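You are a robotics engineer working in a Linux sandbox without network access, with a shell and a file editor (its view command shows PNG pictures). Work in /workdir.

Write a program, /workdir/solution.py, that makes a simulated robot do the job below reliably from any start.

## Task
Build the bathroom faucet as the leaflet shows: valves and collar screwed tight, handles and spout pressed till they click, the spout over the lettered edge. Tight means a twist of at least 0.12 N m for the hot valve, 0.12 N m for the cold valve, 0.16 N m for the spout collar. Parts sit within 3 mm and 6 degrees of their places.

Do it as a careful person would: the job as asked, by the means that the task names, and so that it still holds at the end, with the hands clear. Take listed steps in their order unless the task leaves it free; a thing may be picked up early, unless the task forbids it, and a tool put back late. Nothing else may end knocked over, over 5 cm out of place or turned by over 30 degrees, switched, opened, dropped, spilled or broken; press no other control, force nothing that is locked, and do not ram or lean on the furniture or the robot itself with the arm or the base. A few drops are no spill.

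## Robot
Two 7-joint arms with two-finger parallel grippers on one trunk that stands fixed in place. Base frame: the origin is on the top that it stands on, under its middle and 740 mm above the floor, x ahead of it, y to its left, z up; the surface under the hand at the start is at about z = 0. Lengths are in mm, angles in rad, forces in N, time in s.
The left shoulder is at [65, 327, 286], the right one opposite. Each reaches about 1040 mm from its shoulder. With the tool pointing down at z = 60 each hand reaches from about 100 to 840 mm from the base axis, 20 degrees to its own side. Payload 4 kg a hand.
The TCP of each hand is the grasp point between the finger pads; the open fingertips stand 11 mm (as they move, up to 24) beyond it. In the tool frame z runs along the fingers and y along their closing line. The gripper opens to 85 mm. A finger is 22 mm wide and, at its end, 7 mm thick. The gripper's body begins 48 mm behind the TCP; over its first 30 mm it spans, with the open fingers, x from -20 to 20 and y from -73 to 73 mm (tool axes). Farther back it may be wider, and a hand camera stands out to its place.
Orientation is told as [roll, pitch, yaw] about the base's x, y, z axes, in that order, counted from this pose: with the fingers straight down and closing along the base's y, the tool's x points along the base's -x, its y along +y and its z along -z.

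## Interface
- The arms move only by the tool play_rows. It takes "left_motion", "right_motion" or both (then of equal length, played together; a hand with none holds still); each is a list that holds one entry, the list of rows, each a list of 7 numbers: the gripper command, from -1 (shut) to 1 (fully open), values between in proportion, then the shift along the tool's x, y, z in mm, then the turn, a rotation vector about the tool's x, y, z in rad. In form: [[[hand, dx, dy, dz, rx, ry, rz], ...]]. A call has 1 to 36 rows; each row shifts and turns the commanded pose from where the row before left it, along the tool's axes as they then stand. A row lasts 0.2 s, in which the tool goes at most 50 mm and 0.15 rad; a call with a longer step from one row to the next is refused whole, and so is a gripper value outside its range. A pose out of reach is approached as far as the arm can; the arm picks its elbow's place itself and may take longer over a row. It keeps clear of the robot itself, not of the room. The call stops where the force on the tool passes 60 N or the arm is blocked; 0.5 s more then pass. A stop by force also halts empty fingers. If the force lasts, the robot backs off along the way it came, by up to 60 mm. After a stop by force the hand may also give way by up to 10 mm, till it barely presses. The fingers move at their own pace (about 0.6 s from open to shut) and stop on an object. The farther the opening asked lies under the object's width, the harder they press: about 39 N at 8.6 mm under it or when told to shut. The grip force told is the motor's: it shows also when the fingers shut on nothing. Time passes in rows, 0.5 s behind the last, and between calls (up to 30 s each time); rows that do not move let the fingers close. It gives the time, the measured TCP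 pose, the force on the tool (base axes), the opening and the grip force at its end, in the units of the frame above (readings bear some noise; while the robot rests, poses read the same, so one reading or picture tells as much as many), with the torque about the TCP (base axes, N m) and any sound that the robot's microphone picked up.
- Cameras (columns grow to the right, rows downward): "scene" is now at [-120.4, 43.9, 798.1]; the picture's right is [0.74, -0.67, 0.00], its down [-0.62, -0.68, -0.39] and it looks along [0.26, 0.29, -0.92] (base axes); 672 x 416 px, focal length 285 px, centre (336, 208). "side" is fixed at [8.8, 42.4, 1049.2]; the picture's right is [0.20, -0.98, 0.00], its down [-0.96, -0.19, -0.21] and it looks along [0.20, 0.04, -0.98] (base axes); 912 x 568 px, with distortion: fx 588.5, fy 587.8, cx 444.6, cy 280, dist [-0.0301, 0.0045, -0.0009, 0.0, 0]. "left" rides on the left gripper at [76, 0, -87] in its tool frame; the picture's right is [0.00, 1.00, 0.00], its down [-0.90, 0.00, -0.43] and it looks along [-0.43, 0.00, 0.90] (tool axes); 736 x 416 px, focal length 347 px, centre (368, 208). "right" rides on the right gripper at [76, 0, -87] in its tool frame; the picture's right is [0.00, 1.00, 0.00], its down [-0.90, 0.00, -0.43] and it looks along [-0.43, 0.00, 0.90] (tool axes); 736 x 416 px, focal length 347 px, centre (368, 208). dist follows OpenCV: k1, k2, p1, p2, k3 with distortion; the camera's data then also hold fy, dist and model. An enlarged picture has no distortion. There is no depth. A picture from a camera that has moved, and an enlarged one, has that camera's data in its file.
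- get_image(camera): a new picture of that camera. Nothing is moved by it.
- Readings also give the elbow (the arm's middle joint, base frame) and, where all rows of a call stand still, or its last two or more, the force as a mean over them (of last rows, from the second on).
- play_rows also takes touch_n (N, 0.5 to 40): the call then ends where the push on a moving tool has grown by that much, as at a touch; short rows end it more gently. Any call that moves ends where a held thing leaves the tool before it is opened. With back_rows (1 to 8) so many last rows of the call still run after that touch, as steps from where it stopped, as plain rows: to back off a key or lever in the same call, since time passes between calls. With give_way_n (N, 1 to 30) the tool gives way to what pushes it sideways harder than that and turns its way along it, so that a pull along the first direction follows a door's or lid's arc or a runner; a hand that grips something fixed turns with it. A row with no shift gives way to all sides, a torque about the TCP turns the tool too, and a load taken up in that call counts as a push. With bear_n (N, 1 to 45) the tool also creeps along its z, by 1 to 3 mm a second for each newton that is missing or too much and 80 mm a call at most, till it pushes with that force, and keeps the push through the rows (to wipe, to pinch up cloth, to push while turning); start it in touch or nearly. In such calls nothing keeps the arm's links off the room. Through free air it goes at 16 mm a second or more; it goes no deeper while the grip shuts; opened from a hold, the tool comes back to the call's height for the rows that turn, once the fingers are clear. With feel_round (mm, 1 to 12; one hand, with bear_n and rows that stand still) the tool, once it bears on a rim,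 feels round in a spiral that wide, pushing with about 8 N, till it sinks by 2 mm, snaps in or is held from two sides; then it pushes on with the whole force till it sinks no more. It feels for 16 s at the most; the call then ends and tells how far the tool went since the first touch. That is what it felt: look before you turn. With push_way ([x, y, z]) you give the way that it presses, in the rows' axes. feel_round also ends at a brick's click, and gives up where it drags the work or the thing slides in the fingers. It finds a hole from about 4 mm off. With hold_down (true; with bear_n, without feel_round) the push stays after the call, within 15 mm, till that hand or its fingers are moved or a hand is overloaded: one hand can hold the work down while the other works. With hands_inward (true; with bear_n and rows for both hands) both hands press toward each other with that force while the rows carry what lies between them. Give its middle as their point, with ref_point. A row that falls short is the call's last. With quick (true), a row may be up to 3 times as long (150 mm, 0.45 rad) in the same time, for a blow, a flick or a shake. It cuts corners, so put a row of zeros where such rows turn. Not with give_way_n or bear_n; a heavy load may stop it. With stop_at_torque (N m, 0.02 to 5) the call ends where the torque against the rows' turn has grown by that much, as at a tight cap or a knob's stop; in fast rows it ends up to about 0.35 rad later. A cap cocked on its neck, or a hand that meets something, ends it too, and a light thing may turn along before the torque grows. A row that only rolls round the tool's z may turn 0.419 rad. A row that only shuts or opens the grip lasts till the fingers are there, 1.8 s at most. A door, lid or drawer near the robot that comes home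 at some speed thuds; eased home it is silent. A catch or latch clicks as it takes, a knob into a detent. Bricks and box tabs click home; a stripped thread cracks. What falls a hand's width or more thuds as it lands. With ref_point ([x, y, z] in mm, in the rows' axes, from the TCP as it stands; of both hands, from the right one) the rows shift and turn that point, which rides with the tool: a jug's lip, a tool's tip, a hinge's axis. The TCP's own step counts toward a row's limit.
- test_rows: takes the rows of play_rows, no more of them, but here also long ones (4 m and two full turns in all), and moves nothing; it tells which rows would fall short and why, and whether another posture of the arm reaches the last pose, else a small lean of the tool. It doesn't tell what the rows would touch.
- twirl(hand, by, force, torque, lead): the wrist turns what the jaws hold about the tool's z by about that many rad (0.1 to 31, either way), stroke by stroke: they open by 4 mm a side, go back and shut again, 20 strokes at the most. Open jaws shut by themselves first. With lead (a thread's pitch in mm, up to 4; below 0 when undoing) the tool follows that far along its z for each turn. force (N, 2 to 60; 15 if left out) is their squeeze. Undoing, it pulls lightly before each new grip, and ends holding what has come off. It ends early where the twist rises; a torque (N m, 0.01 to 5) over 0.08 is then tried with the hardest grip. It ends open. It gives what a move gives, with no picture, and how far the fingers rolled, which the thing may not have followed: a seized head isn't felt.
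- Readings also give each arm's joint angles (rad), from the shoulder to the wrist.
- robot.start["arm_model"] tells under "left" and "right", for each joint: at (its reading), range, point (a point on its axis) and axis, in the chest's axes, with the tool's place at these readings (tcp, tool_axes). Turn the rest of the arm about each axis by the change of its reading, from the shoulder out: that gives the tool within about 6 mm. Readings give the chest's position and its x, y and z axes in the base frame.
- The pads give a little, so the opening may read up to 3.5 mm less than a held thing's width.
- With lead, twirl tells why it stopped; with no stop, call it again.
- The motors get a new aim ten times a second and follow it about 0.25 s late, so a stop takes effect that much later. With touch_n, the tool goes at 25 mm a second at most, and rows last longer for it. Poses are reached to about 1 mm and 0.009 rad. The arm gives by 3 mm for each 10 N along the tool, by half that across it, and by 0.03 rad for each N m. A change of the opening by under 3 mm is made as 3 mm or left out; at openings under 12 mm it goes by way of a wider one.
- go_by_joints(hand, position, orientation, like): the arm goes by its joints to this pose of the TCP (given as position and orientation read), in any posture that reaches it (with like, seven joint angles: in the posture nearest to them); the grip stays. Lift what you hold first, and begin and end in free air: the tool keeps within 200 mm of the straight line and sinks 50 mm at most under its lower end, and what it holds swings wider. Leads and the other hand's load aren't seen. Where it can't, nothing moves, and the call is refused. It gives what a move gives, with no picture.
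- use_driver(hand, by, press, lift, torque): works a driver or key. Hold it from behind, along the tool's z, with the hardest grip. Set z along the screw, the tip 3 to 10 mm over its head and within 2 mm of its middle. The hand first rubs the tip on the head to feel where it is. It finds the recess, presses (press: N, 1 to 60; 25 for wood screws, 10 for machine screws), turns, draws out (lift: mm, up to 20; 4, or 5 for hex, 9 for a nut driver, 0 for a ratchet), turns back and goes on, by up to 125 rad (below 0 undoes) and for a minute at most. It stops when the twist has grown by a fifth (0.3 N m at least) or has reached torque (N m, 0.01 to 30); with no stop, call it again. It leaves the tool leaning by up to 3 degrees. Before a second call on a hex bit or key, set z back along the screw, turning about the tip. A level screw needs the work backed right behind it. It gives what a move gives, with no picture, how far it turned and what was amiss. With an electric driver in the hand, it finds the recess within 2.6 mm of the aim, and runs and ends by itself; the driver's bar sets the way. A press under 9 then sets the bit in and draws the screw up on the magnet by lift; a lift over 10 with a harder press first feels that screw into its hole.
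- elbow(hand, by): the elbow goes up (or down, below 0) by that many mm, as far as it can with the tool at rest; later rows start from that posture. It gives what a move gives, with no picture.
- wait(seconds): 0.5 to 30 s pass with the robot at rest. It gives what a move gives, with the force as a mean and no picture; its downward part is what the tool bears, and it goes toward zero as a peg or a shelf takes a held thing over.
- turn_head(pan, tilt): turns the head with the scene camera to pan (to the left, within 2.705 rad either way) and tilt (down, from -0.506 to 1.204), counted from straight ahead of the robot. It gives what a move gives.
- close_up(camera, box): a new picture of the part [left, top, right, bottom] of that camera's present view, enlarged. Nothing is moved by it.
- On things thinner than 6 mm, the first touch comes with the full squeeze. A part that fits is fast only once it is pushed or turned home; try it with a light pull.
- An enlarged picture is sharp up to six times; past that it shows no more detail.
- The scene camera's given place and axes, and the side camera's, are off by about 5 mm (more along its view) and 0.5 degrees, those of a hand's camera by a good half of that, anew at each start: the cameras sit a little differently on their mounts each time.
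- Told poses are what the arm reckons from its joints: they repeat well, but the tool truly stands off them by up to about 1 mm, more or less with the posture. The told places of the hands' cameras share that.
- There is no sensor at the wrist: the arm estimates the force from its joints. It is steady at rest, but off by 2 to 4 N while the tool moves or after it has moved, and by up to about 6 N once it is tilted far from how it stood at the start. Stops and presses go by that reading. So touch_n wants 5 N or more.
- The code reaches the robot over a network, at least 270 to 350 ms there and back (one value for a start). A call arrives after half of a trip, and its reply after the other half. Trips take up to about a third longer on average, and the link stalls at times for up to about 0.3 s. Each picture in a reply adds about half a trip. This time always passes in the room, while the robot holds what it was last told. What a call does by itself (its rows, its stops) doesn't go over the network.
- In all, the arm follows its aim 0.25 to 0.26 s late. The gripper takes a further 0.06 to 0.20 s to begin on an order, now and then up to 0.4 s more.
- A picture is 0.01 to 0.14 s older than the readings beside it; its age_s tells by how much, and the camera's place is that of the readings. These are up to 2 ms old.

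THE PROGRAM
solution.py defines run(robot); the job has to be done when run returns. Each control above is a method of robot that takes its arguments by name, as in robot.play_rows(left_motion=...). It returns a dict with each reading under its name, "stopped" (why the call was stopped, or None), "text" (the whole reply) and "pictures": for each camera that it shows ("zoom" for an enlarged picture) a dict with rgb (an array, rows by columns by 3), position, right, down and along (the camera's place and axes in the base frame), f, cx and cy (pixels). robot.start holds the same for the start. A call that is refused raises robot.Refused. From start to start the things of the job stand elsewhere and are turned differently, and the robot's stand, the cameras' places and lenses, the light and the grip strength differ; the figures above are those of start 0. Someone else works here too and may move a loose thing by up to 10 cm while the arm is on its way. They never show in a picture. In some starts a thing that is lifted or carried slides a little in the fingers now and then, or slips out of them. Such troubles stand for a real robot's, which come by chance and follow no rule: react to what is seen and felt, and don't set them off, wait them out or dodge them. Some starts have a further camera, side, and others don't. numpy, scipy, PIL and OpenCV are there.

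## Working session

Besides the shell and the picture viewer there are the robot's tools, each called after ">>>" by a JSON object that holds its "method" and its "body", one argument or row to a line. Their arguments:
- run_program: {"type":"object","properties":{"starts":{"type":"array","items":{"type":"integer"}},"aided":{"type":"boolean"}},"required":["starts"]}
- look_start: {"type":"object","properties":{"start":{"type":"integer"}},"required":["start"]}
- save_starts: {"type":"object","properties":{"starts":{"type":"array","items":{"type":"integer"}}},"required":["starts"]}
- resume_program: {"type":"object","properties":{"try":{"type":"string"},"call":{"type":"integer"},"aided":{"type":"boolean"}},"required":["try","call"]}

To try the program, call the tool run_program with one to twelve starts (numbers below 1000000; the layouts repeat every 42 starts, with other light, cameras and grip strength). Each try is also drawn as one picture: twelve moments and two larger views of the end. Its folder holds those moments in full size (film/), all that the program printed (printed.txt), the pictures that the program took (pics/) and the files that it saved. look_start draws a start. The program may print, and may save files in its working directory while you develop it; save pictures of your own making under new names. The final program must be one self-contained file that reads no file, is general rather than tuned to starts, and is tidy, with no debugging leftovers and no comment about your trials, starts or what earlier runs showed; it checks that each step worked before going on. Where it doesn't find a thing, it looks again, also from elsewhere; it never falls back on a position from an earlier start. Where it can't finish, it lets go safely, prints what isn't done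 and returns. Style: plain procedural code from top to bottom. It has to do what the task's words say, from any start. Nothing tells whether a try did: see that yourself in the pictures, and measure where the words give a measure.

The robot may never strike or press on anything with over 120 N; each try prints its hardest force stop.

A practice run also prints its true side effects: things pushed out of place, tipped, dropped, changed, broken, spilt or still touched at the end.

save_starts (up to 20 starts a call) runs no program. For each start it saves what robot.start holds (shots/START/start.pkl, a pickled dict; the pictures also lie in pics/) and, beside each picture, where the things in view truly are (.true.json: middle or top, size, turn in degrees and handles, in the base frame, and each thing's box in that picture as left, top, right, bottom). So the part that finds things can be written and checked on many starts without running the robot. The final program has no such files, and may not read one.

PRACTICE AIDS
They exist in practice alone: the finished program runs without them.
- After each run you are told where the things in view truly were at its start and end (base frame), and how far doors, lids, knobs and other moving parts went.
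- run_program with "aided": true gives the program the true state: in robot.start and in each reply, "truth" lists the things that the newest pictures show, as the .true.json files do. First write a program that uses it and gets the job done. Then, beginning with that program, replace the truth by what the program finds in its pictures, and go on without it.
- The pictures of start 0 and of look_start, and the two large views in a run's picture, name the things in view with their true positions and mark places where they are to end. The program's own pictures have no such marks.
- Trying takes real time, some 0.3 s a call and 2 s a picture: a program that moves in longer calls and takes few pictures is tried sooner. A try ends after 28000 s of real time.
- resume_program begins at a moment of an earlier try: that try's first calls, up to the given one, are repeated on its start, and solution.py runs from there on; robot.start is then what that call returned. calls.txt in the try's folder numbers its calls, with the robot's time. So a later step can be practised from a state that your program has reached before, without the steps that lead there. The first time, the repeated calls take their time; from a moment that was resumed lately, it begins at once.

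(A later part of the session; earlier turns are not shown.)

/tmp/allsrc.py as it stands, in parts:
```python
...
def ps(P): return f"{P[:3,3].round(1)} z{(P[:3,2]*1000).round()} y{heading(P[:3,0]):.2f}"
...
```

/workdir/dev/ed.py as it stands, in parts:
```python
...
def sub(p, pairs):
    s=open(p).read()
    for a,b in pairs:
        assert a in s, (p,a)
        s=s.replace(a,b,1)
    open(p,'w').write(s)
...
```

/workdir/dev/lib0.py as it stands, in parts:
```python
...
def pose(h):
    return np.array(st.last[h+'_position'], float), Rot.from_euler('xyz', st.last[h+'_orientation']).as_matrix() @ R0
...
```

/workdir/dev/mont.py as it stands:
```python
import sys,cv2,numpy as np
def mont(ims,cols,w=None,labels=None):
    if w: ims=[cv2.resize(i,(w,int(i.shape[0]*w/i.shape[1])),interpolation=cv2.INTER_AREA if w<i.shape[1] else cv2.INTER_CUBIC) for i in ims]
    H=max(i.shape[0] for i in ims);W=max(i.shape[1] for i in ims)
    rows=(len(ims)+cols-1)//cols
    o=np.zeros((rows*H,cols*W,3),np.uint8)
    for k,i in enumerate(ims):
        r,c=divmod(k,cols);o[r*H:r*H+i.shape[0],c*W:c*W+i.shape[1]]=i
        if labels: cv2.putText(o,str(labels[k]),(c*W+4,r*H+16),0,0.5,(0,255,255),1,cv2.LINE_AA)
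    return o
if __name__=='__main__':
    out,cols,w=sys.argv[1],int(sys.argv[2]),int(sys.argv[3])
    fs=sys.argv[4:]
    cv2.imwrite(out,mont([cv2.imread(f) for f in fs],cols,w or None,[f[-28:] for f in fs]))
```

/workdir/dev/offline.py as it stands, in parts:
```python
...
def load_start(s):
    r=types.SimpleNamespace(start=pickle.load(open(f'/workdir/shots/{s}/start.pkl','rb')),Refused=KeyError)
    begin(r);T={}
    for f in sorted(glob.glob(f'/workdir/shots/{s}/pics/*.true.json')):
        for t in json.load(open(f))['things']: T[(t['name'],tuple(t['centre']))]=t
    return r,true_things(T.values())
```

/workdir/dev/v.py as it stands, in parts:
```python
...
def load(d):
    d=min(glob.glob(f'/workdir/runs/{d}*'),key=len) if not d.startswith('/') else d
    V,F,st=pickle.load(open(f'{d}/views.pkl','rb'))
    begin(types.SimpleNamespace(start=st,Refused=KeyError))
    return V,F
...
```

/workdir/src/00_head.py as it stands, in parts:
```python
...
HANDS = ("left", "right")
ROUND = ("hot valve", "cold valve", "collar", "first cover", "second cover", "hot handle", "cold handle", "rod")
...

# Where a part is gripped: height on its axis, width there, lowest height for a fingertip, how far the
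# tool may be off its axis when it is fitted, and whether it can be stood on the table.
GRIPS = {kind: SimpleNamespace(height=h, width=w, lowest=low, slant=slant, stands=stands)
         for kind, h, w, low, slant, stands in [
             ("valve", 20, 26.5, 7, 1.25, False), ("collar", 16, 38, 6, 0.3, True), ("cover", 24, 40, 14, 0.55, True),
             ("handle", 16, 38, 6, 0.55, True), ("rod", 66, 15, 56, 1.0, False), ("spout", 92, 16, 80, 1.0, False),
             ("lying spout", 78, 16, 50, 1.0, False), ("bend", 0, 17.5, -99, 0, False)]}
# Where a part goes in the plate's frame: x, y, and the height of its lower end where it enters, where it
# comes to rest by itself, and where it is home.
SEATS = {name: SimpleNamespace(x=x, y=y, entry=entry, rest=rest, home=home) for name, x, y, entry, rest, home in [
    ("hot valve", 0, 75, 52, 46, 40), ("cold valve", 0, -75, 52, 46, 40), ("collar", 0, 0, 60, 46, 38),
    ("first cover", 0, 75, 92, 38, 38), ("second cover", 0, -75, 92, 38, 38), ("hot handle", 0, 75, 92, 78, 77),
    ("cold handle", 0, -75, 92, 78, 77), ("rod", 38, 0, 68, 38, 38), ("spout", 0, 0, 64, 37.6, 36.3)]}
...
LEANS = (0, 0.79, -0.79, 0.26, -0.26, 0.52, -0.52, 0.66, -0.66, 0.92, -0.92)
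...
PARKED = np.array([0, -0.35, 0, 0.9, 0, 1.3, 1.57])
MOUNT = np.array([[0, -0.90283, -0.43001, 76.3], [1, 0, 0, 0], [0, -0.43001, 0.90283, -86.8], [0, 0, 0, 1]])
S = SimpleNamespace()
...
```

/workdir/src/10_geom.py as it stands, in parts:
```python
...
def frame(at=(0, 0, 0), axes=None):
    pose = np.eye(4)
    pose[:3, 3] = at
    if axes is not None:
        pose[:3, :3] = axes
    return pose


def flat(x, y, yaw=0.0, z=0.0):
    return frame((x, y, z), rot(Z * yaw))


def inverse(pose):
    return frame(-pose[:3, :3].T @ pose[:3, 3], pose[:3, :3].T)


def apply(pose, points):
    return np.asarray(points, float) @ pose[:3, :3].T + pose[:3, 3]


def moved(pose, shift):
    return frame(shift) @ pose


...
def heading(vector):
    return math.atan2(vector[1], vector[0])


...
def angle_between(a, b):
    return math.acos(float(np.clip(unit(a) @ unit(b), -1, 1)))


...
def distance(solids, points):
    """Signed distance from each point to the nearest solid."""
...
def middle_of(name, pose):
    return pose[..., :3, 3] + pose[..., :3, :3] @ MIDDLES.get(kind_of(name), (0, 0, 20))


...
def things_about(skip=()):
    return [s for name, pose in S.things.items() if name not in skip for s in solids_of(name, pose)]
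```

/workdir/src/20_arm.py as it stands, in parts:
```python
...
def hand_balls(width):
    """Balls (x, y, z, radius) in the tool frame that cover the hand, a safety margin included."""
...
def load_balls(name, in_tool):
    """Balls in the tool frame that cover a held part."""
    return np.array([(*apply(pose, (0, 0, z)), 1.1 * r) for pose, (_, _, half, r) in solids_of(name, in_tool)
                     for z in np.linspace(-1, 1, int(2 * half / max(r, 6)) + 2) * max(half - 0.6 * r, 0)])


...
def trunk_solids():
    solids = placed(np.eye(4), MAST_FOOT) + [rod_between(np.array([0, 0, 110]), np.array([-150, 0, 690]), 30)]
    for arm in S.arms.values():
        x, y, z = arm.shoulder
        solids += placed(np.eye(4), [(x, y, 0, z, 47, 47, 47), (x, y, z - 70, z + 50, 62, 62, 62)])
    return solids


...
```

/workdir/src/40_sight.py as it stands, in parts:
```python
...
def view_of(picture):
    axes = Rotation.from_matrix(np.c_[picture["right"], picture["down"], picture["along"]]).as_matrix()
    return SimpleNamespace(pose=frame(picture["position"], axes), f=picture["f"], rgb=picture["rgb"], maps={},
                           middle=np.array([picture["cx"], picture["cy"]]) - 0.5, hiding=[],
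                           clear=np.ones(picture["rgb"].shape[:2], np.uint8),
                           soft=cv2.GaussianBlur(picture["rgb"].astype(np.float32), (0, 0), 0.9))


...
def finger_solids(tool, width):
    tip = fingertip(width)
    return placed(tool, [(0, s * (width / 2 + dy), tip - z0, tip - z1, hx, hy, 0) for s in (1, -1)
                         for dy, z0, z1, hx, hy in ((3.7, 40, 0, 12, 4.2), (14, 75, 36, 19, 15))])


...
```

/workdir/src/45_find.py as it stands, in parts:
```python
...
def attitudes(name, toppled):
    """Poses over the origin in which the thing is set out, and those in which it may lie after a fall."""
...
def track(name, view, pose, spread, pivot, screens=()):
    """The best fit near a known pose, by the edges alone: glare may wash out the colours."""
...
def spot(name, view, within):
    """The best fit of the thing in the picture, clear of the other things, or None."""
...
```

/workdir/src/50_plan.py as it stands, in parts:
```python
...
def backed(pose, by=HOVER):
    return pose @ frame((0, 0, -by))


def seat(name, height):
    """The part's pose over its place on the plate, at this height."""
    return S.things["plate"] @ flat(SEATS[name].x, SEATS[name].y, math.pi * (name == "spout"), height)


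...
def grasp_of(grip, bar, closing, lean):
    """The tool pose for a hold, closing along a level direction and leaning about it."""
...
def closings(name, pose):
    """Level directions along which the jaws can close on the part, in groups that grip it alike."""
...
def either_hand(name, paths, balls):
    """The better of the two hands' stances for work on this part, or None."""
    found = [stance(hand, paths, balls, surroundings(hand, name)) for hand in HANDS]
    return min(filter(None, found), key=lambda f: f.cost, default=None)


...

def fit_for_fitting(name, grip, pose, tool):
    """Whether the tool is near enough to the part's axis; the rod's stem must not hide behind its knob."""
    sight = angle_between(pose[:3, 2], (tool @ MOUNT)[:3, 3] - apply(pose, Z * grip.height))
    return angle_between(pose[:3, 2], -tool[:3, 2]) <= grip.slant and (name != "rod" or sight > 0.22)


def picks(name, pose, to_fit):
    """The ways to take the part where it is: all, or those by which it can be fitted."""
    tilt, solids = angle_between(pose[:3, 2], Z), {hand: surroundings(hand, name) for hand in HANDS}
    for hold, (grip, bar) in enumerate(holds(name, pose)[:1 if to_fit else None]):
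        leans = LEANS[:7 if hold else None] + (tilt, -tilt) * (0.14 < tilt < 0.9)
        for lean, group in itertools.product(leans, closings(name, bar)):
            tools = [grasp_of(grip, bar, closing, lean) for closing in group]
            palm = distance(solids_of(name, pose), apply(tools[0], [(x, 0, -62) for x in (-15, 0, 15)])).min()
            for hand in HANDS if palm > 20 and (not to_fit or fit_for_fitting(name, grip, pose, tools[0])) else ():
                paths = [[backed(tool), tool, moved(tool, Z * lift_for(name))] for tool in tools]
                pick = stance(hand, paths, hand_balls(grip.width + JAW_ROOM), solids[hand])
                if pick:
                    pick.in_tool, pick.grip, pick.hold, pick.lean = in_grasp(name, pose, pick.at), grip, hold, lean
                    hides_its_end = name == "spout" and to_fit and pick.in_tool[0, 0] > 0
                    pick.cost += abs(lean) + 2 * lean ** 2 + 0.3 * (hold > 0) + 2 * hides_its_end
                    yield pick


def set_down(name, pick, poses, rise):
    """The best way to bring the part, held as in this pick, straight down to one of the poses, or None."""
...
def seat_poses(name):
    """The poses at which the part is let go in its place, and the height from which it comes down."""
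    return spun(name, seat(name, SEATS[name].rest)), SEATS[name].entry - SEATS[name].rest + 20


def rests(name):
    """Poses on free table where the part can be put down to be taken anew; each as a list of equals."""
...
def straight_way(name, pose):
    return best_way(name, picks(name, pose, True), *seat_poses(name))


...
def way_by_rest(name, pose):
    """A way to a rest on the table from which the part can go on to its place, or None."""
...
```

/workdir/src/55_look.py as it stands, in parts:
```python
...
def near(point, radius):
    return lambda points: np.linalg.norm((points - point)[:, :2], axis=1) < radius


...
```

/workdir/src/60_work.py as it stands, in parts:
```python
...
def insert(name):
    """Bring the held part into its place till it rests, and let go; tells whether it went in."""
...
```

View /workdir/view/s80.png

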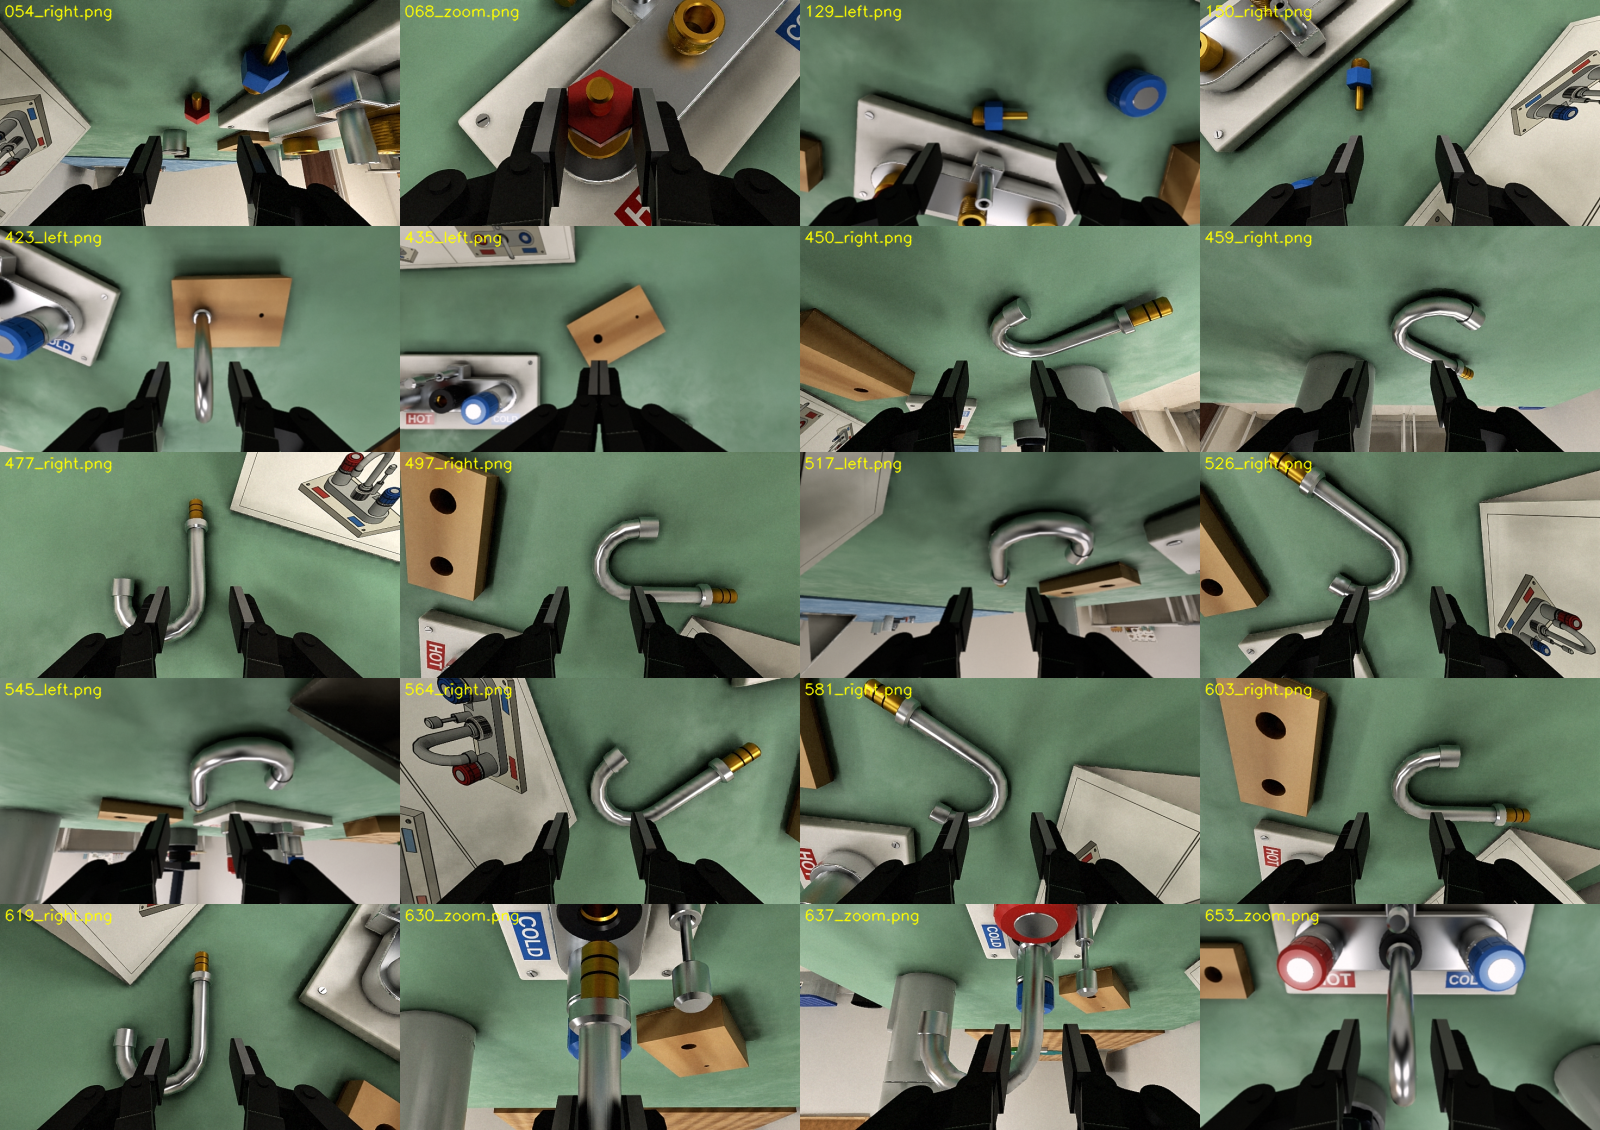

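View /workdir/view/s96.png

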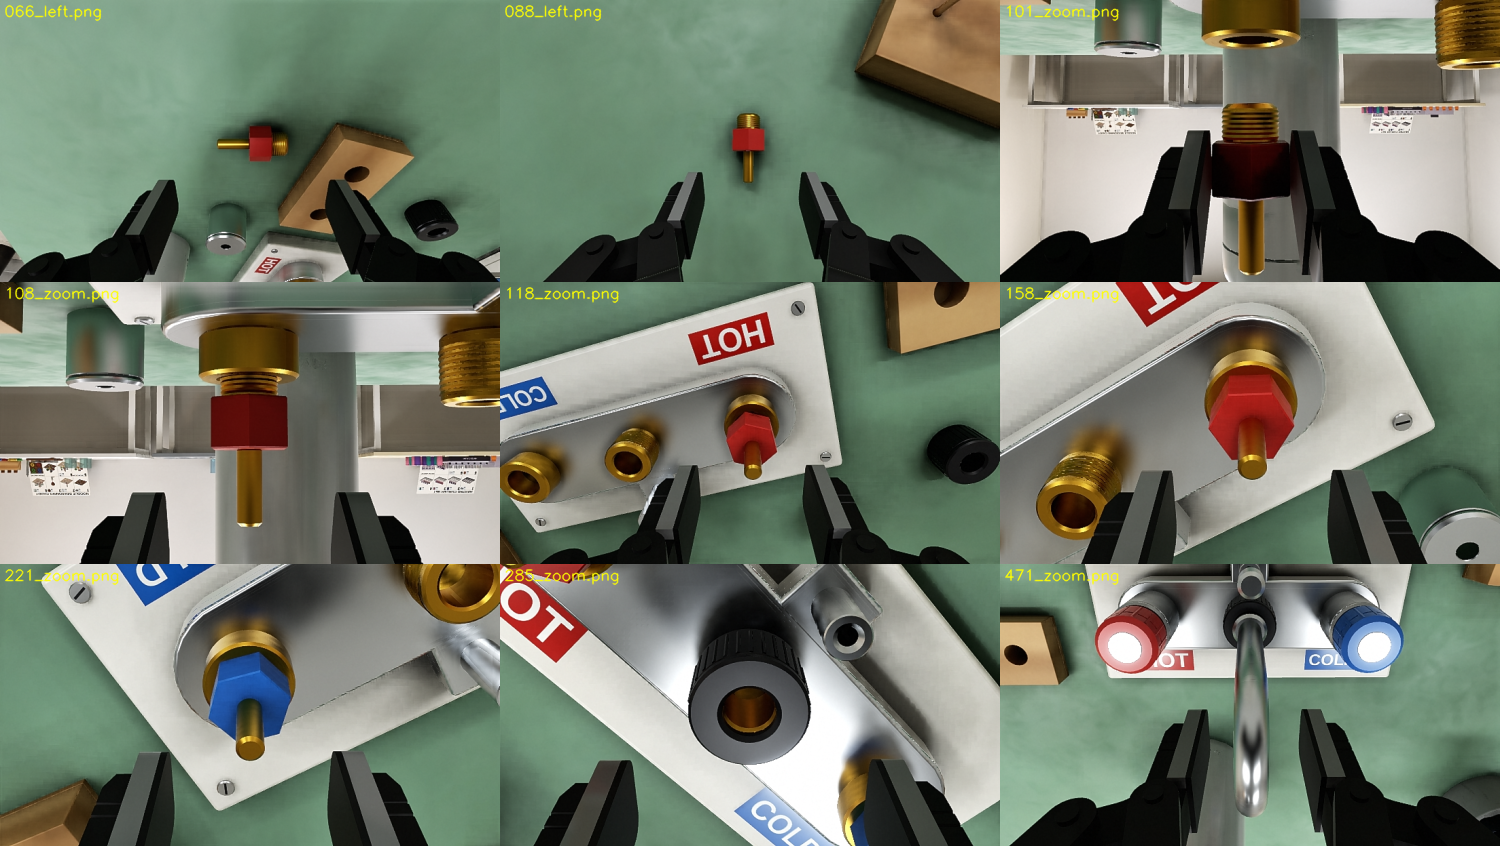

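```bash
cd /workdir; cp -r src /tmp/src_029; cp solution.py /tmp/solution_029.py; cd runs/029_start80/pics; python3 /workdir/dev/mont.py /workdir/view/s80.png 3 530 478_zoom.png 488_zoom.png 492_zoom.png 517_left.png 518_zoom.png 520_zoom.png 545_left.png 546_zoom.png 548_zoom.png; cat 518_zoom.json; cat /workdir/dev/build.sh /workdir/dev/s.sh /workdir/dev/odd.sh /workdir/dev/v.py /workdir/dev/resume.py
```

```text
{"position": [470.1, 32.0, 76.4], "right": [-0.7935, -0.6086, -0.0004], "down": [-0.2026, 0.2636, 0.9432], "along": [-0.5739, 0.7484, -0.3324], "f": 378.6, "cx": 334.0, "cy": 227.2, "age_s": 0.024}#!/bin/bash
# usage: build.sh [extra files]
cd /workdir; cat src/*.py "$@" > solution.py; python3 -m py_compile solution.py
#!/bin/bash
# usage: s.sh run [from-regex] [n]
f=$(ls -d /workdir/runs/$1 /workdir/runs/$1* 2>/dev/null | awk "{print length, \$0}" | sort -n | head -1 | cut -d" " -f2)/say.txt
sed 's/np.float32//g' $f | awk '/ view /{v=$3; next} /found /{next} /fingers rolled/&&!/stopped/{next} {print "v" v, $0}' | sed -n "/${2:-.}/,\$p" | head -${3:-60} | cut -c1-${4:-210}
#!/bin/bash
# usage: odd.sh run  -- the unusual lines of each try
for d in /workdir/runs/$1_*; do echo "== ${d##*/} $(grep ' cpu ' $d/say.txt)"; /workdir/dev/s.sh ${d##*/} . 9999 ${2:-150} | grep -E "TROUBLE|ODD|POSTURE|CRASH|NOT CAL|drag|felt|note |more|lowered (-?[3-9]|[0-9][0-9])|press (45)" | head -${3:-14}; done
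from offline import *
def load(d):
    d=min(glob.glob(f'/workdir/runs/{d}*'),key=len) if not d.startswith('/') else d
    V,F,st=pickle.load(open(f'{d}/views.pkl','rb'))
    begin(types.SimpleNamespace(start=st,Refused=KeyError))
    return V,F
def restore(l):
    rgb=cv2.imdecode(l['jpg'],1)[...,::-1].copy(); p=l['pose']
    v=view_of(dict(position=p[:3,3],right=p[:3,0],down=p[:3,1],along=p[:3,2],f=l['f'],rgb=rgb,cx=l['middle'][0]+.5,cy=l['middle'][1]+.5))
    v.tool=l['tool']; v.hiding=l['hiding']
    S.now=dict(S.now)
    for h in HANDS: S.now[h+'_joint angles']=l['q'][h]; S.now[h+'_gripper_width']=l['w'][h]
    S.things=dict(l['things']); S.mount=dict(l['mount']); S.toppled=set(l['toppled']); S.table=l['table']
    S.held=l['held'] and SimpleNamespace(**l['held'])
    if l['tool'] is not None: S.aim[l['tag']]=l['tool']
    return v
def draw(im,v,n,pose,col=(255,0,255),cam=None):
    if cam is not None: v=SimpleNamespace(**{**vars(v),'pose':cam})
    P,_=outline(kind_of(n),apply(inverse(pose),v.pose[:3,3])); P=apply(pose,P); P=P[unhidden(P,v.pose[:3,3],solids_of(n,pose))]
    for w in project(v,P):
        if abs(w).max()<5000: cv2.circle(im,(int(w[0]*16),int(w[1]*16)),16,col,-1,cv2.LINE_AA,4)
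def save(ims,cols=2,w=None,labels=None,out='/workdir/view/a.png'):
    cv2.imwrite(out,mont([i[...,::-1].copy() for i in ims],cols,w,labels))
if __name__=='__main__':
    V,F=load(sys.argv[1]); ims=[]; ks=[int(k) for k in sys.argv[2].split(',')]
    for k in ks:
        v=restore(V[k]); im=v.rgb.copy(); any_=False
        if 'raw' not in sys.argv:
          for f in F:
            if f['n']==k and f.get('quality',1)>=0: draw(im,v,f['name'],f['pose'],cam=f['cam']); any_=True
          if not any_ and 'plate' in S.things: draw(im,v,'plate',S.things['plate'],(255,255,0))
        ims.append(im)
    save(ims,2 if len(ims)<5 else 3,None if len(ims)<5 else 600,ks)
# usage: resume.py run:view:first_part ...  -> /tmp/resume_state.py (to be appended last); prints the calls to resume at
import sys,glob,pickle,base64,zlib,numpy as np
states=[]
for a in sys.argv[1:]:
    d,k,part=a.split(':'); d=min(glob.glob(f'/workdir/runs/{d}*'),key=len); V,F,st=pickle.load(open(d+'/views.pkl','rb')); l=dict(V[int(k)])
    if 'pictures' not in st:
        st0=pickle.load(open(f"/workdir/shots/{int(d.split('start')[1])}/start.pkl",'rb')); st['pictures']={c:dict(p,rgb=p['rgb'].shape) for c,p in st0['pictures'].items()}
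    calls=[x.split() for x in open(d+'/calls.txt') if x[0].isdigit()]
    call=min((c for c in calls if c[3] in('close_up','get_image')),key=lambda c:abs(float(c[1])-l['clock']))[0]
    for key in ('jpg','hiding','truth'): l.pop(key,None)
    l['part']=part.replace('_',' '); l['start']=st; states.append(l); print(d.split('/')[-1],'call',call)
blob=base64.b85encode(zlib.compress(pickle.dumps(states)))
open('/tmp/resume_state.py','w').write(f'''
import base64, zlib
_STATES = pickle.loads(zlib.decompress(base64.b85decode({blob!r})))
class _Proxy:
    def __init__(self, robot, start): self._r, self.start = robot, start
    def __getattr__(self, k): return getattr(self._r, k)
_begin = begin
def begin(robot):
    global PARTS_LEFT
    l = min(_STATES, key=lambda l: sum(np.abs(l['q'][h] - robot.start[h + '_joint angles']).sum() for h in HANDS))
    st = dict(l['start']); st['pictures'] = {{c: dict(p, rgb=np.zeros(p['rgb'])) for c, p in st['pictures'].items()}}
    _begin(_Proxy(robot, st)); S.now = robot.start
    S.things, S.mount, S.table, S.toppled = l['things'], l['mount'], l['table'], l['toppled']
    S.plates = l.get('plates') or {{h: S.things['plate'] for h in HANDS if not np.allclose(S.mount[h], MOUNT)}}
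    S.offsets = l.get('offsets') or S.offsets; S.last_seen = l.get('last_seen') or {{}}
    S.head_error = l.get('head_error', np.eye(4)); S.fences = l.get('fences', [])
    S.held = l['held'] and SimpleNamespace(**l['held'])
    S.done = list(PARTS[:PARTS.index(l['part'])]); S.skip = list(S.done)
    if S.held: vars(S.held).setdefault('rests', [])
    for n in S.done: S.things[n] = seat(n, SEATS[n].home)
    for h in HANDS: S.aim[h] = tool_pose(h); S.grip[h] = -1 if S.held and S.held.hand == h else 2 * opening(h) / FULL_WIDTH - 1
def survey(): pass
_install = install
def install(name):
    if name not in S.skip: _install(name)
''')
```

View /workdir/view/s80.png

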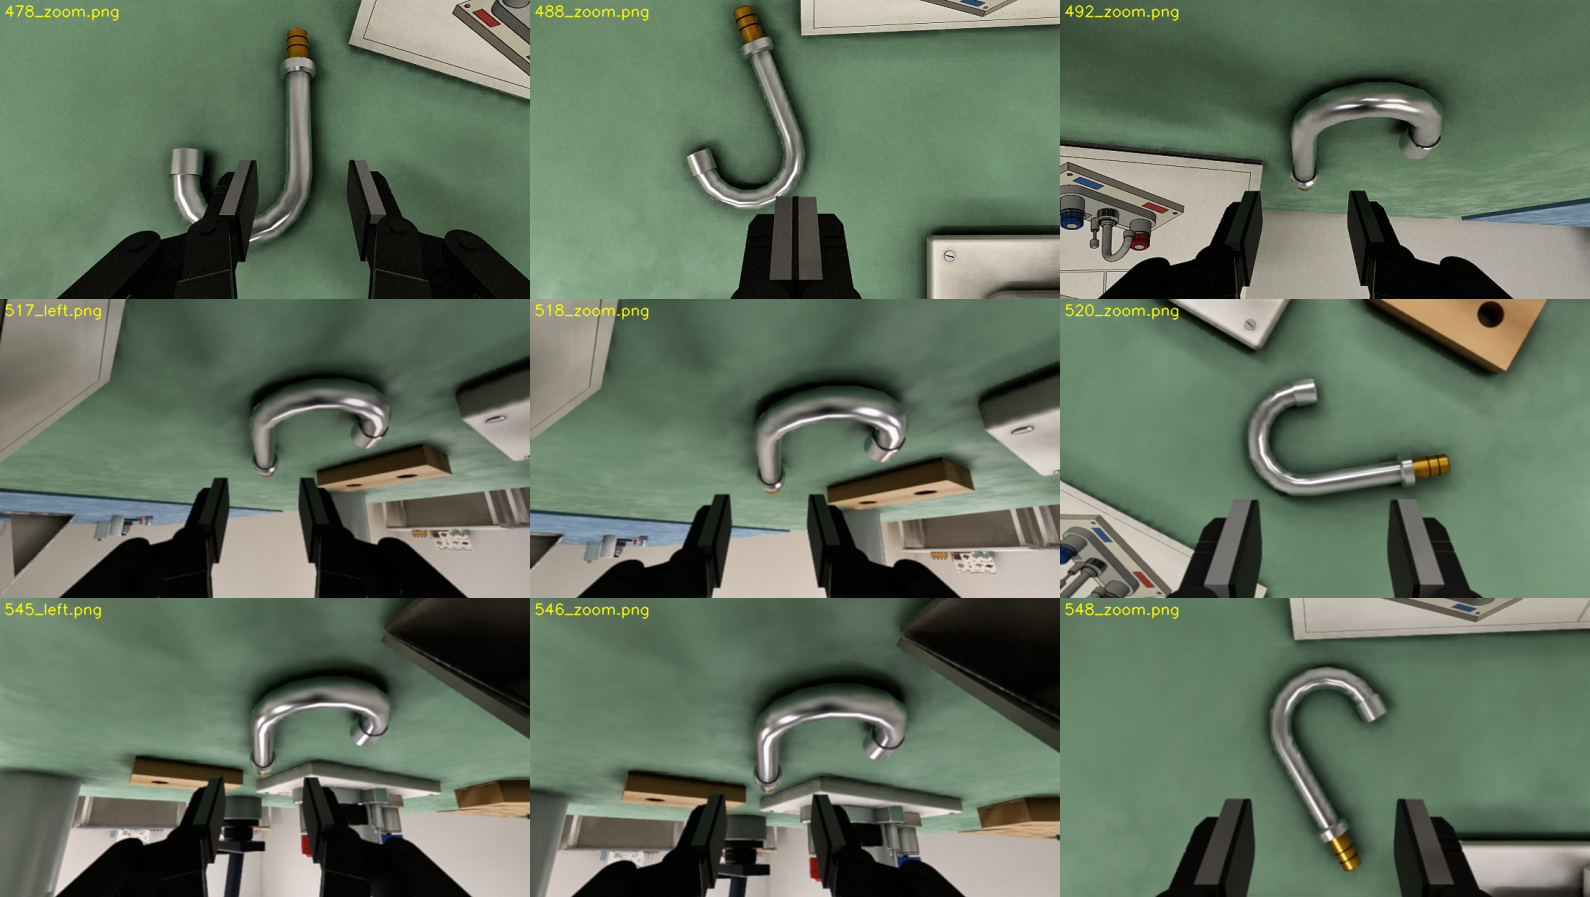

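```bash
cd /workdir/dev; cat offline.py; cat t2.py; cat t5.py | head -60; nproc
```

```text
import sys,pickle,json,glob,types,time
sys.path.insert(0,'/workdir/dev')
src=''.join(open(f).read() for f in sorted(glob.glob('/workdir/src/*.py')))+open('/workdir/dev/dbg.py').read()
open('/tmp/allsrc.py','w').write(src)
exec(compile(src,'/tmp/allsrc.py','exec'))
from mont import mont
def load_start(s):
    r=types.SimpleNamespace(start=pickle.load(open(f'/workdir/shots/{s}/start.pkl','rb')),Refused=KeyError)
    begin(r);T={}
    for f in sorted(glob.glob(f'/workdir/shots/{s}/pics/*.true.json')):
        for t in json.load(open(f))['things']: T[(t['name'],tuple(t['centre']))]=t
    return r,true_things(T.values())
from offline import *
for s in map(int,sys.argv[1:]):
    r,T=load_start(s)
    if 'plate' not in T: print(s,'no plate'); continue
    S.things=T; S.table=np.array([[-377,-700],[473,700.]]); o=f'{s}:'
    S.now=dict(S.now)
    for h in HANDS: S.now[h+'_joint angles']=PARKED
    for n in PARTS:
        t=time.time()
        if n in T:
            w=straight_way(n,T[n]); k=''
            if not w: w=way_by_rest(n,T[n]); k='REST'
            o+=f" {n[0]}{n.split()[-1][:2]}="+(f"{w.pick.hand[0]}{w.pick.lean:.1f}{k}{w.pick.hold or ''}" if w else 'NONE')
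        T[n]=seat(n,SEATS[n].home); kind=kind_of(n)
        if kind in PITCHES:
            home=seat(n,SEATS[n].home+4); tools=[grasp_of(GRIPS[kind],home,rot(Z*a)@home[:3,1],0) for a in TURNS]
            for steps in (8,6,4,2,0):
                w=either_hand(n,[[backed(tool,50)]+[tool@flat(0,0,a) for a in TURNS[:steps+1]] for tool in tools],hand_balls(GRIPS[kind].width+17))
                if w: break
            o+=f"/{w.hand[0]}{steps}" if w else '/NOSCREW'
        if kind=='handle':
            top=seat(n,77+26+fingertip(0)); tools=[top@frame(axes=rot(Z*a)@TOOL_DOWN) for a in TURNS]
            w=either_hand(n,[[backed(t_,20),t_] for t_ in tools],hand_balls(0)); o+='/'+w.hand[0] if w else '/NOPRESS'
        if kind=='spout':
            g=seat(n,37.6); w=either_hand(n,[[backed(t_,55),t_] for t_ in [grasp_of(GRIPS[n],g,k*g[:3,1],0) for k in (1,-1)]],hand_balls(35)); o+='/'+w.hand[0] if w else '/NOPRESS'
        if time.time()-t>8: o+=f'({time.time()-t:.0f}s)'
    print(o,flush=True)
from offline import *
o=''
for s in range(42):
    r,T=load_start(s)
    if 'plate' not in T or 'spout' not in T: continue
    S.things=T; S.table=np.array([[-377,-700],[473,700.]]); S.now=dict(S.now)
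    for h in HANDS: S.now[h+'_joint angles']=PARKED
    for n in ROUND: T[n]=seat(n,SEATS[n].home)
    w=straight_way('spout',T['spout'])
    o+=f" {s}:"+(f"{w.pick.hand[0]}{w.pick.lean:.1f}{'BLIND'*int(w.pick.in_tool[0,0]>0)}" if w else 'NONE')
print(o)
2
```

```bash
cd /workdir/dev; cat > u1.py <<'EOF'
from offline import *
from v import draw, save
r,T=load_start(38)
if 'plate' not in T: T['plate']=flat(252,-70); T['wall']=T['plate']@frame((470,0,0))
for n in ROUND: T[n]=seat(n,SEATS[n].home) if S.things.update(T) is None else 0
T.pop('spout',None); S.things=T; S.table=np.array([[-377,-700],[473,700.]]); S.toppled={'spout'}
def view(n):
    d=json.load(open(f'/workdir/runs/029_start80/pics/{n}.json')); d['rgb']=cv2.imread(f'/workdir/runs/029_start80/pics/{n}.png')[...,::-1].copy()
    v=view_of(d); tool=v.pose@inverse(MOUNT); v.hiding=finger_solids(tool,40); return v
ims=[]
for low,top in (('492_zoom','494_zoom'),('518_zoom','520_zoom'),('546_zoom','548_zoom')):
    v=view(top); f=spot('spout',v,on_table); print(top,round(f.quality,2),ps(f.pose))
    w=view(low); p=middle_of('spout',f.pose); g=spot('spout',w,near(p,95))
    t=track('spout',w,f.pose,(4,4,.5,0,0,.05),p,things_about(['wall']))
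    print('  ',low,'spot',g and round(g.quality,2),'track',round(t.match,2),'sight',round(angle_between(f.pose[:3,2],w.pose[:3,3]-apply(f.pose,Z*78)),2))
EOF
python3 u1.py
```

```text
494_zoom 0.63 [489.4 199.9   8.7] z[-935. -354.    0.] y1.93
   492_zoom spot None track 0.59 sight 0.39
520_zoom 0.51 [321.3 225.   10.4] z[ 622. -783.    0.] y-2.47
   518_zoom spot 0.24 track 0.52 sight 0.38
548_zoom 0.47 [297.5 110.4  10.1] z[874. 486.   0.] y-1.06
   546_zoom spot None track 0.41 sight 0.38
```

```bash
cd /workdir/dev; cat > u2.py <<'EOF'
from offline import *
rng=np.random.default_rng(5); tally={}; t0=time.time()
for s in (0,1,3,4,5,9,12,16,21,25,28,33,38,41):
    r,T=load_start(s)
    if 'plate' not in T or 'spout' not in T: continue
    S.things=T; S.table=np.array([[-377,-700],[473,700.]]); S.now=dict(S.now)
    for h in HANDS: S.now[h+'_joint angles']=PARKED
    for n in ROUND: T[n]=seat(n,SEATS[n].home)
    home=T.pop('spout')[:3,3]; o=f'{s}:'; k=0
    lying=[p for p in attitudes('spout',True) if abs(p[2,2])<.2]
    while k<4:
        c=home+(T['plate'][:3,3]-home)*rng.random()+rng.normal(size=3)*90
        p=moved(lying[rng.integers(len(lying))],(c[0],c[1],0)); b=load_balls('spout',p)
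        if (distance(things_about()+trunk_solids(),b[:,:3])-b[:,3]).min()<1: continue
        k+=1; T['spout']=p; t=time.time(); w=straight_way('spout',p); kind='straight'
        if not w: w=way_by_rest('spout',p); kind='rest' if w else 'none'
        if w:
            pk,q=(w.pick,p) if kind=='straight' else (getattr(straight_way('spout',w.rests[0][0]),'pick',None),w.rests[0][0])
            if pk is None: kind+='-dead'
            elif angle_between(q[:3,2],(pk.at@MOUNT)[:3,3]-apply(q,Z*78))<.5: kind+='-endon'
        tally[kind]=tally.get(kind,0)+1; o+=f' {kind}({time.time()-t:.0f}s)'; del T['spout']
    print(o,flush=True)
print(tally,round(time.time()-t0))
EOF
(OMP_NUM_THREADS=1 timeout 560 python3 u2.py > /tmp/u2_before.txt 2>&1 &) ; sleep 8; python3 - <<'EOF'
import sys; sys.path.insert(0,'/workdir/dev')
from ed import *
sub('/workdir/src/00_head.py',[('''# Where a part is gripped: height on its axis, width there, lowest height for a fingertip, how far the
# tool may be off its axis when it is fitted, and whether it can be stood on the table.
GRIPS = {kind: SimpleNamespace(height=h, width=w, lowest=low, slant=slant, stands=stands)
         for kind, h, w, low, slant, stands in [
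             ("valve", 20, 26.5, 7, 1.25, False), ("collar", 16, 38, 6, 0.3, True), ("cover", 24, 40, 14, 0.55, True),
             ("handle", 16, 38, 6, 0.55, True), ("rod", 66, 15, 56, 1.0, False), ("spout", 92, 16, 80, 1.0, False),
             ("lying spout", 78, 16, 50, 1.0, False), ("bend", 0, 17.5, -99, 0, False)]}
''','''# Where a part is gripped: height on its axis, width there, lowest height for a fingertip, how far off its axis
# the tool may be and the camera has to be when it is fitted, and whether it can be stood on the table.
GRIPS = {kind: SimpleNamespace(height=h, width=w, lowest=low, slant=slant, sight=sight, stands=stands)
         for kind, h, w, low, slant, sight, stands in [
             ("valve", 20, 26.5, 7, 1.25, 0, False), ("collar", 16, 38, 6, 0.3, 0, True),
             ("cover", 24, 40, 14, 0.55, 0, True), ("handle", 16, 38, 6, 0.55, 0, True),
             ("rod", 66, 15, 56, 1.0, 0.22, False), ("spout", 92, 16, 80, 1.0, 0, False),
             ("lying spout", 78, 16, 50, 1.0, 0.5, False), ("bend", 0, 17.5, -99, 0, 0, False)]}
''')])
sub('/workdir/src/50_plan.py',[('''def fit_for_fitting(name, grip, pose, tool):
    """Whether the tool is near enough to the part's axis; the rod's stem must not hide behind its knob."""
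''','''def fit_for_fitting(grip, pose, tool):
    """Whether the tool is near enough to the part's axis, without the camera seeing a long part end-on."""
'''),('''<= grip.slant and (name != "rod" or sight > 0.22)''','''<= grip.slant and sight >= grip.sight'''),
('fit_for_fitting(name, grip, pose, tools[0])','fit_for_fitting(grip, pose, tools[0])'),
('pick.in_tool[0, 0] > 0\n','pick.in_tool[0, 0] > 0.3\n')])
EOF
OMP_NUM_THREADS=1 timeout 560 python3 u2.py > /tmp/u2_after.txt 2>&1; sleep 2; echo BEFORE; cat /tmp/u2_before.txt; echo AFTER; cat /tmp/u2_after.txt
```

```text
BEFORE
0: none(4s) rest(3s) rest-endon(2s) none(7s)
1: rest(2s) rest(3s) rest-endon(1s) rest(1s)
3: rest(3s) straight(0s) rest(2s) straight(0s)
4: rest-endon(3s) rest(3s) rest(2s) straight(0s)
5: straight(0s) straight-endon(0s) straight(0s) rest(1s)
9: rest-endon(1s) straight-endon(0s) rest-endon(3s) straight(0s)
12: rest-endon(2s) straight-endon(0s) rest(2s) straight-endon(0s)
16: rest(3s) straight(0s) straight(0s) straight(0s)
21: none(6s) rest(3s) none(6s) rest(1s)
25: rest(3s) rest(2s) straight(0s) rest(2s)
28: straight(0s) straight(0s) rest(3s) rest-endon(2s)
33: straight(0s) rest-endon(3s) straight(0s) straight(0s)
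41: straight-endon(0s) straight(0s) rest(1s) straight(0s)
{'none': 4, 'rest': 18, 'rest-endon': 8, 'straight': 17, 'straight-endon': 5} 86
AFTER
0: none(4s) rest(3s) rest(2s) none(5s)
1: rest(2s) rest(3s) rest(2s) rest(2s)
3: rest(4s) straight(0s) rest(2s) straight(0s)
4: rest(2s) rest(2s) rest(2s) straight(0s)
5: straight(0s) straight(0s) straight(0s) rest(1s)
9: rest(1s) straight(0s) rest(3s) straight(0s)
12: rest(1s) straight(0s) rest(2s) straight(0s)
16: rest(2s) straight(0s) straight(0s) straight(0s)
21: none(5s) rest(1s) none(4s) rest(1s)
25: rest(3s) rest(2s) straight(0s) rest(2s)
28: straight(0s) straight(0s) rest(3s) rest(2s)
33: straight(0s) rest(3s) straight(0s) straight(0s)
41: straight(0s) straight(0s) rest(1s) straight(0s)
{'none': 4, 'rest': 26, 'straight': 22} 77
```

```bash
cd /workdir/dev; sed -e "s/tally\[kind\]=tally.get(kind,0)+1;/tally[kind]=tally.get(kind,0)+1; o+=(f'[{middle_of(\"spout\",p).round()} axis {p[:2,2].round(1)} picks {len(list(picks(\"spout\",p,False)))} plate {T[\"plate\"][:2,3].round()}]' if kind=='none' else '');/" u2.py > u3.py; OMP_NUM_THREADS=1 timeout 560 python3 u3.py | grep -E "none"
```

```text
0:[[ 75. 190.  10.] axis [0.3 1. ] picks 5 plate [202. 230.]] none(3s) rest(3s) rest(2s)[[350.  75.  10.] axis [-0.1  1. ] picks 68 plate [202. 230.]] none(7s)
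21:[[454. -75.  10.] axis [-0.6  0.8] picks 75 plate [252. 230.]] none(7s) rest(2s)[[421. -91.  10.] axis [-0.7  0.7] picks 43 plate [252. 230.]] none(6s) rest(1s)
{'none': 4, 'rest': 26, 'straight': 22} 76
```

```bash
cd /workdir/dev; cat > u4.py <<'EOF'
from offline import *
seen=set()
for s in range(42):
    r,T=load_start(s)
    if 'plate' not in T: continue
    key=tuple((T['plate'][:2,3]/10).round())+(round(heading(T['plate'][:3,0]),1),)
    if key in seen: continue
    seen.add(key)
    S.things=T; S.table=np.array([[-377,-700],[473,700.]]); S.now=dict(S.now)
    for h in HANDS: S.now[h+'_joint angles']=PARKED
    for n in ROUND: T[n]=seat(n,SEATS[n].home)
    T.pop('spout',None); o=f"{s} {T['plate'][:2,3].round()}:"
    for p in [p for p in attitudes('spout',True) if abs(p[2,2])<.2][:2]:
        o+=f'  roll{p[2,1]:+.0f}'
        for h in HANDS:
            ok=''
            for lean in LEANS:
                for (c,) in closings('spout',p):
                    g=GRIPS['lying spout']; tool=grasp_of(g,p,c,lean)
                    if angle_between(p[:3,2],-tool[:3,2])>g.slant: continue
                    pk=SimpleNamespace(hand=h,grip=g,in_tool=inverse(tool)@p)
                    if set_down('spout',pk,*seat_poses('spout')): ok+='T' if fit_for_fitting(g,p,tool) else 'l'
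            o+=f' {h[0]}:{ok or "-"}'
    print(o,flush=True)
EOF
OMP_NUM_THREADS=1 timeout 560 python3 u4.py
```

```text
0 [202. 230.]:  roll+1 l:TlTlTl r:TlTlTl  roll-1 l:- r:-
1 [302.  80.]:  roll+1 l:TlTlTl r:TlTlTl  roll-1 l:Tl r:Tl
3 [370. -48.]:  roll+1 l:TlTlTl r:TlTlTl  roll-1 l:TlTlTl r:TlTlTl
4 [470. -48.]:  roll+1 l:- r:Tl  roll-1 l:TlTlTl r:TlTlTl
5 [302. 180.]:  roll+1 l:TlTlTl r:TlTlTl  roll-1 l:TlTlTl r:-
8 [302. 230.]:  roll+1 l:TlTlTl r:TlTlTl  roll-1 l:TlTlTl r:-
11 [252. 130.]:  roll+1 l:TlTlTl r:TlTlTl  roll-1 l:- r:-
12 [252. 280.]:  roll+1 l:TlTlTl r:TlTlTl  roll-1 l:TlTlTl r:-
15 [302. 280.]:  roll+1 l:TlTlTl r:TlTlTl  roll-1 l:TlTlTl r:-
21 [252. 230.]:  roll+1 l:TlTlTl r:TlTlTl  roll-1 l:- r:-
24 [202. 180.]:  roll+1 l:TlTlTl r:TlTlTl  roll-1 l:- r:-
30 [302. -20.]:  roll+1 l:TlTlTl r:TlTl  roll-1 l:TlTlTl r:TlTlTl
33 [252.  30.]:  roll+1 l:TlTlTl r:Tl  roll-1 l:- r:TlTlTl
```

```bash
cd /workdir/dev; cat > u5.py <<'EOF'
from offline import *
seen=set()
for s in range(42):
    r,T=load_start(s)
    if 'plate' not in T: continue
    key=tuple((T['plate'][:2,3]/10).round())+(round(heading(T['plate'][:3,0]),1),)
    if key in seen: continue
    seen.add(key)
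    S.things=T; S.table=np.array([[-377,-700],[473,700.]]); S.now=dict(S.now)
    for h in HANDS: S.now[h+'_joint angles']=PARKED
    for n in ROUND: T[n]=seat(n,SEATS[n].home)
    T.pop('spout',None); o=f"{s:2} {T['plate'][:2,3].round()}:"
    for p in [p for p in attitudes('spout',True) if abs(p[2,2])<.2][:2]:
        o+=f'  roll{p[2,1]:+.0f}'
        for h in HANDS:
            o+=f' {h[0]}:'
            for a in (-1.57,-1.2,-.8,-.4,0,.4,.8,1.2,1.57):
                ok=0
                for lean in LEANS:
                    for (c,) in closings('spout',p):
                        g=GRIPS['lying spout']; tool=grasp_of(g,p,c,lean)
                        if not fit_for_fitting(g,p,tool): continue
                        pk=SimpleNamespace(hand=h,grip=g,in_tool=inverse(tool)@p)
                        poses,rise=seat_poses('spout')
                        ok+=bool(set_down('spout',pk,[poses[0]@flat(0,0,a)],rise))
                o+=str(ok or '.')
    o+='  turn:'
    goal=seat('spout',SEATS['spout'].rest)
    for a in (-1.57,-1.2,-.8,-.4,0,.4,.8,1.2,1.57):
        tools=[backed(grasp_of(GRIPS['spout'],goal,k*goal[:3,1],0),16) for k in (1,-1)]
        w=either_hand('spout',[[backed(t@flat(0,0,-a),55),t@flat(0,0,-a),t] for t in tools],hand_balls(35)); o+=w.hand[0] if w else '.'
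    print(o,flush=True)
EOF
OMP_NUM_THREADS=1 timeout 560 python3 u5.py; for d in ../runs/02[678]_*; do echo -n "${d##*/}:$(grep -m1 calibrated $d/say.txt | sed 's/.*\] \[\([^]]*\)\] z.*/\1/' | awk '{printf "%d,%d", $1,$2}') "; done
```

```text
 0 [202. 230.]:  roll+1 l:..2333333 r:.32333333  roll-1 l:3332..... r:3........  turn:rrrrrrrrr
 1 [302.  80.]:  roll+1 l:233333333 r:332133333  roll-1 l:33331...2 r:321.13133  turn:rrrrrrlrr
 3 [370. -48.]:  roll+1 l:1..133333 r:333332123  roll-1 l:322333331 r:33333..13  turn:lllllrrrr
 4 [470. -48.]:  roll+1 l:.....3333 r:33331..13  roll-1 l:33333333. r:333332233  turn:lllrrrrrr
 5 [302. 180.]:  roll+1 l:..3333333 r:333333332  roll-1 l:33333.... r:2.......3  turn:rrrrrrrrr
 8 [302. 230.]:  roll+1 l:..3333333 r:.33333331  roll-1 l:33333.... r:1........  turn:rrrrrrrrr
11 [252. 130.]:  roll+1 l:.23333333 r:323233333  roll-1 l:3333..... r:32.....13  turn:rrrrrrrrr
12 [252. 280.]:  roll+1 l:...333333 r:.2333333.  roll-1 l:33333.... r:.........  turn:rrrrrrrrr
15 [302. 280.]:  roll+1 l:...333333 r:.3333333.  roll-1 l:33333.... r:.........  turn:rrrrrrrrr
21 [252. 230.]:  roll+1 l:..3333332 r:.33333332  roll-1 l:2333..... r:2........  turn:rrrrrrrrr
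24 [202. 180.]:  roll+1 l:..1333333 r:321333333  roll-1 l:3331..... r:32......3  turn:rrrrrrrrr
30 [302. -20.]:  roll+1 l:233331133 r:21..23333  roll-1 l:33333..32 r:332233332  turn:lrrrlllll
33 [252.  30.]:  roll+1 l:123333333 r:12..13333  roll-1 l:3333....1 r:332232231  turn:rrrrrrllr
026_start1:301,80 026_start10:301,79 026_start16:302,230 026_start3:369,-49 026_start35:301,80 026_start4:468,-49 026_start41:469,-48 026_start7:301,79 027_start48:301,79 027_start50:301,229 027_start55:302,-20 027_start56:301,-20 027_start57:302,280 027_start59:251,129 027_start61:301,230 027_start62:303,179 027_start64:202,229 027_start65:301,279 028_start66:202,180 028_start67:301,230 028_start68:302,80 028_start69:301,79 028_start70:302,180 028_start71:302,-20 028_start73:302,79 028_start74:302,-20 028_start76:301,279 028_start78:302,230 
```

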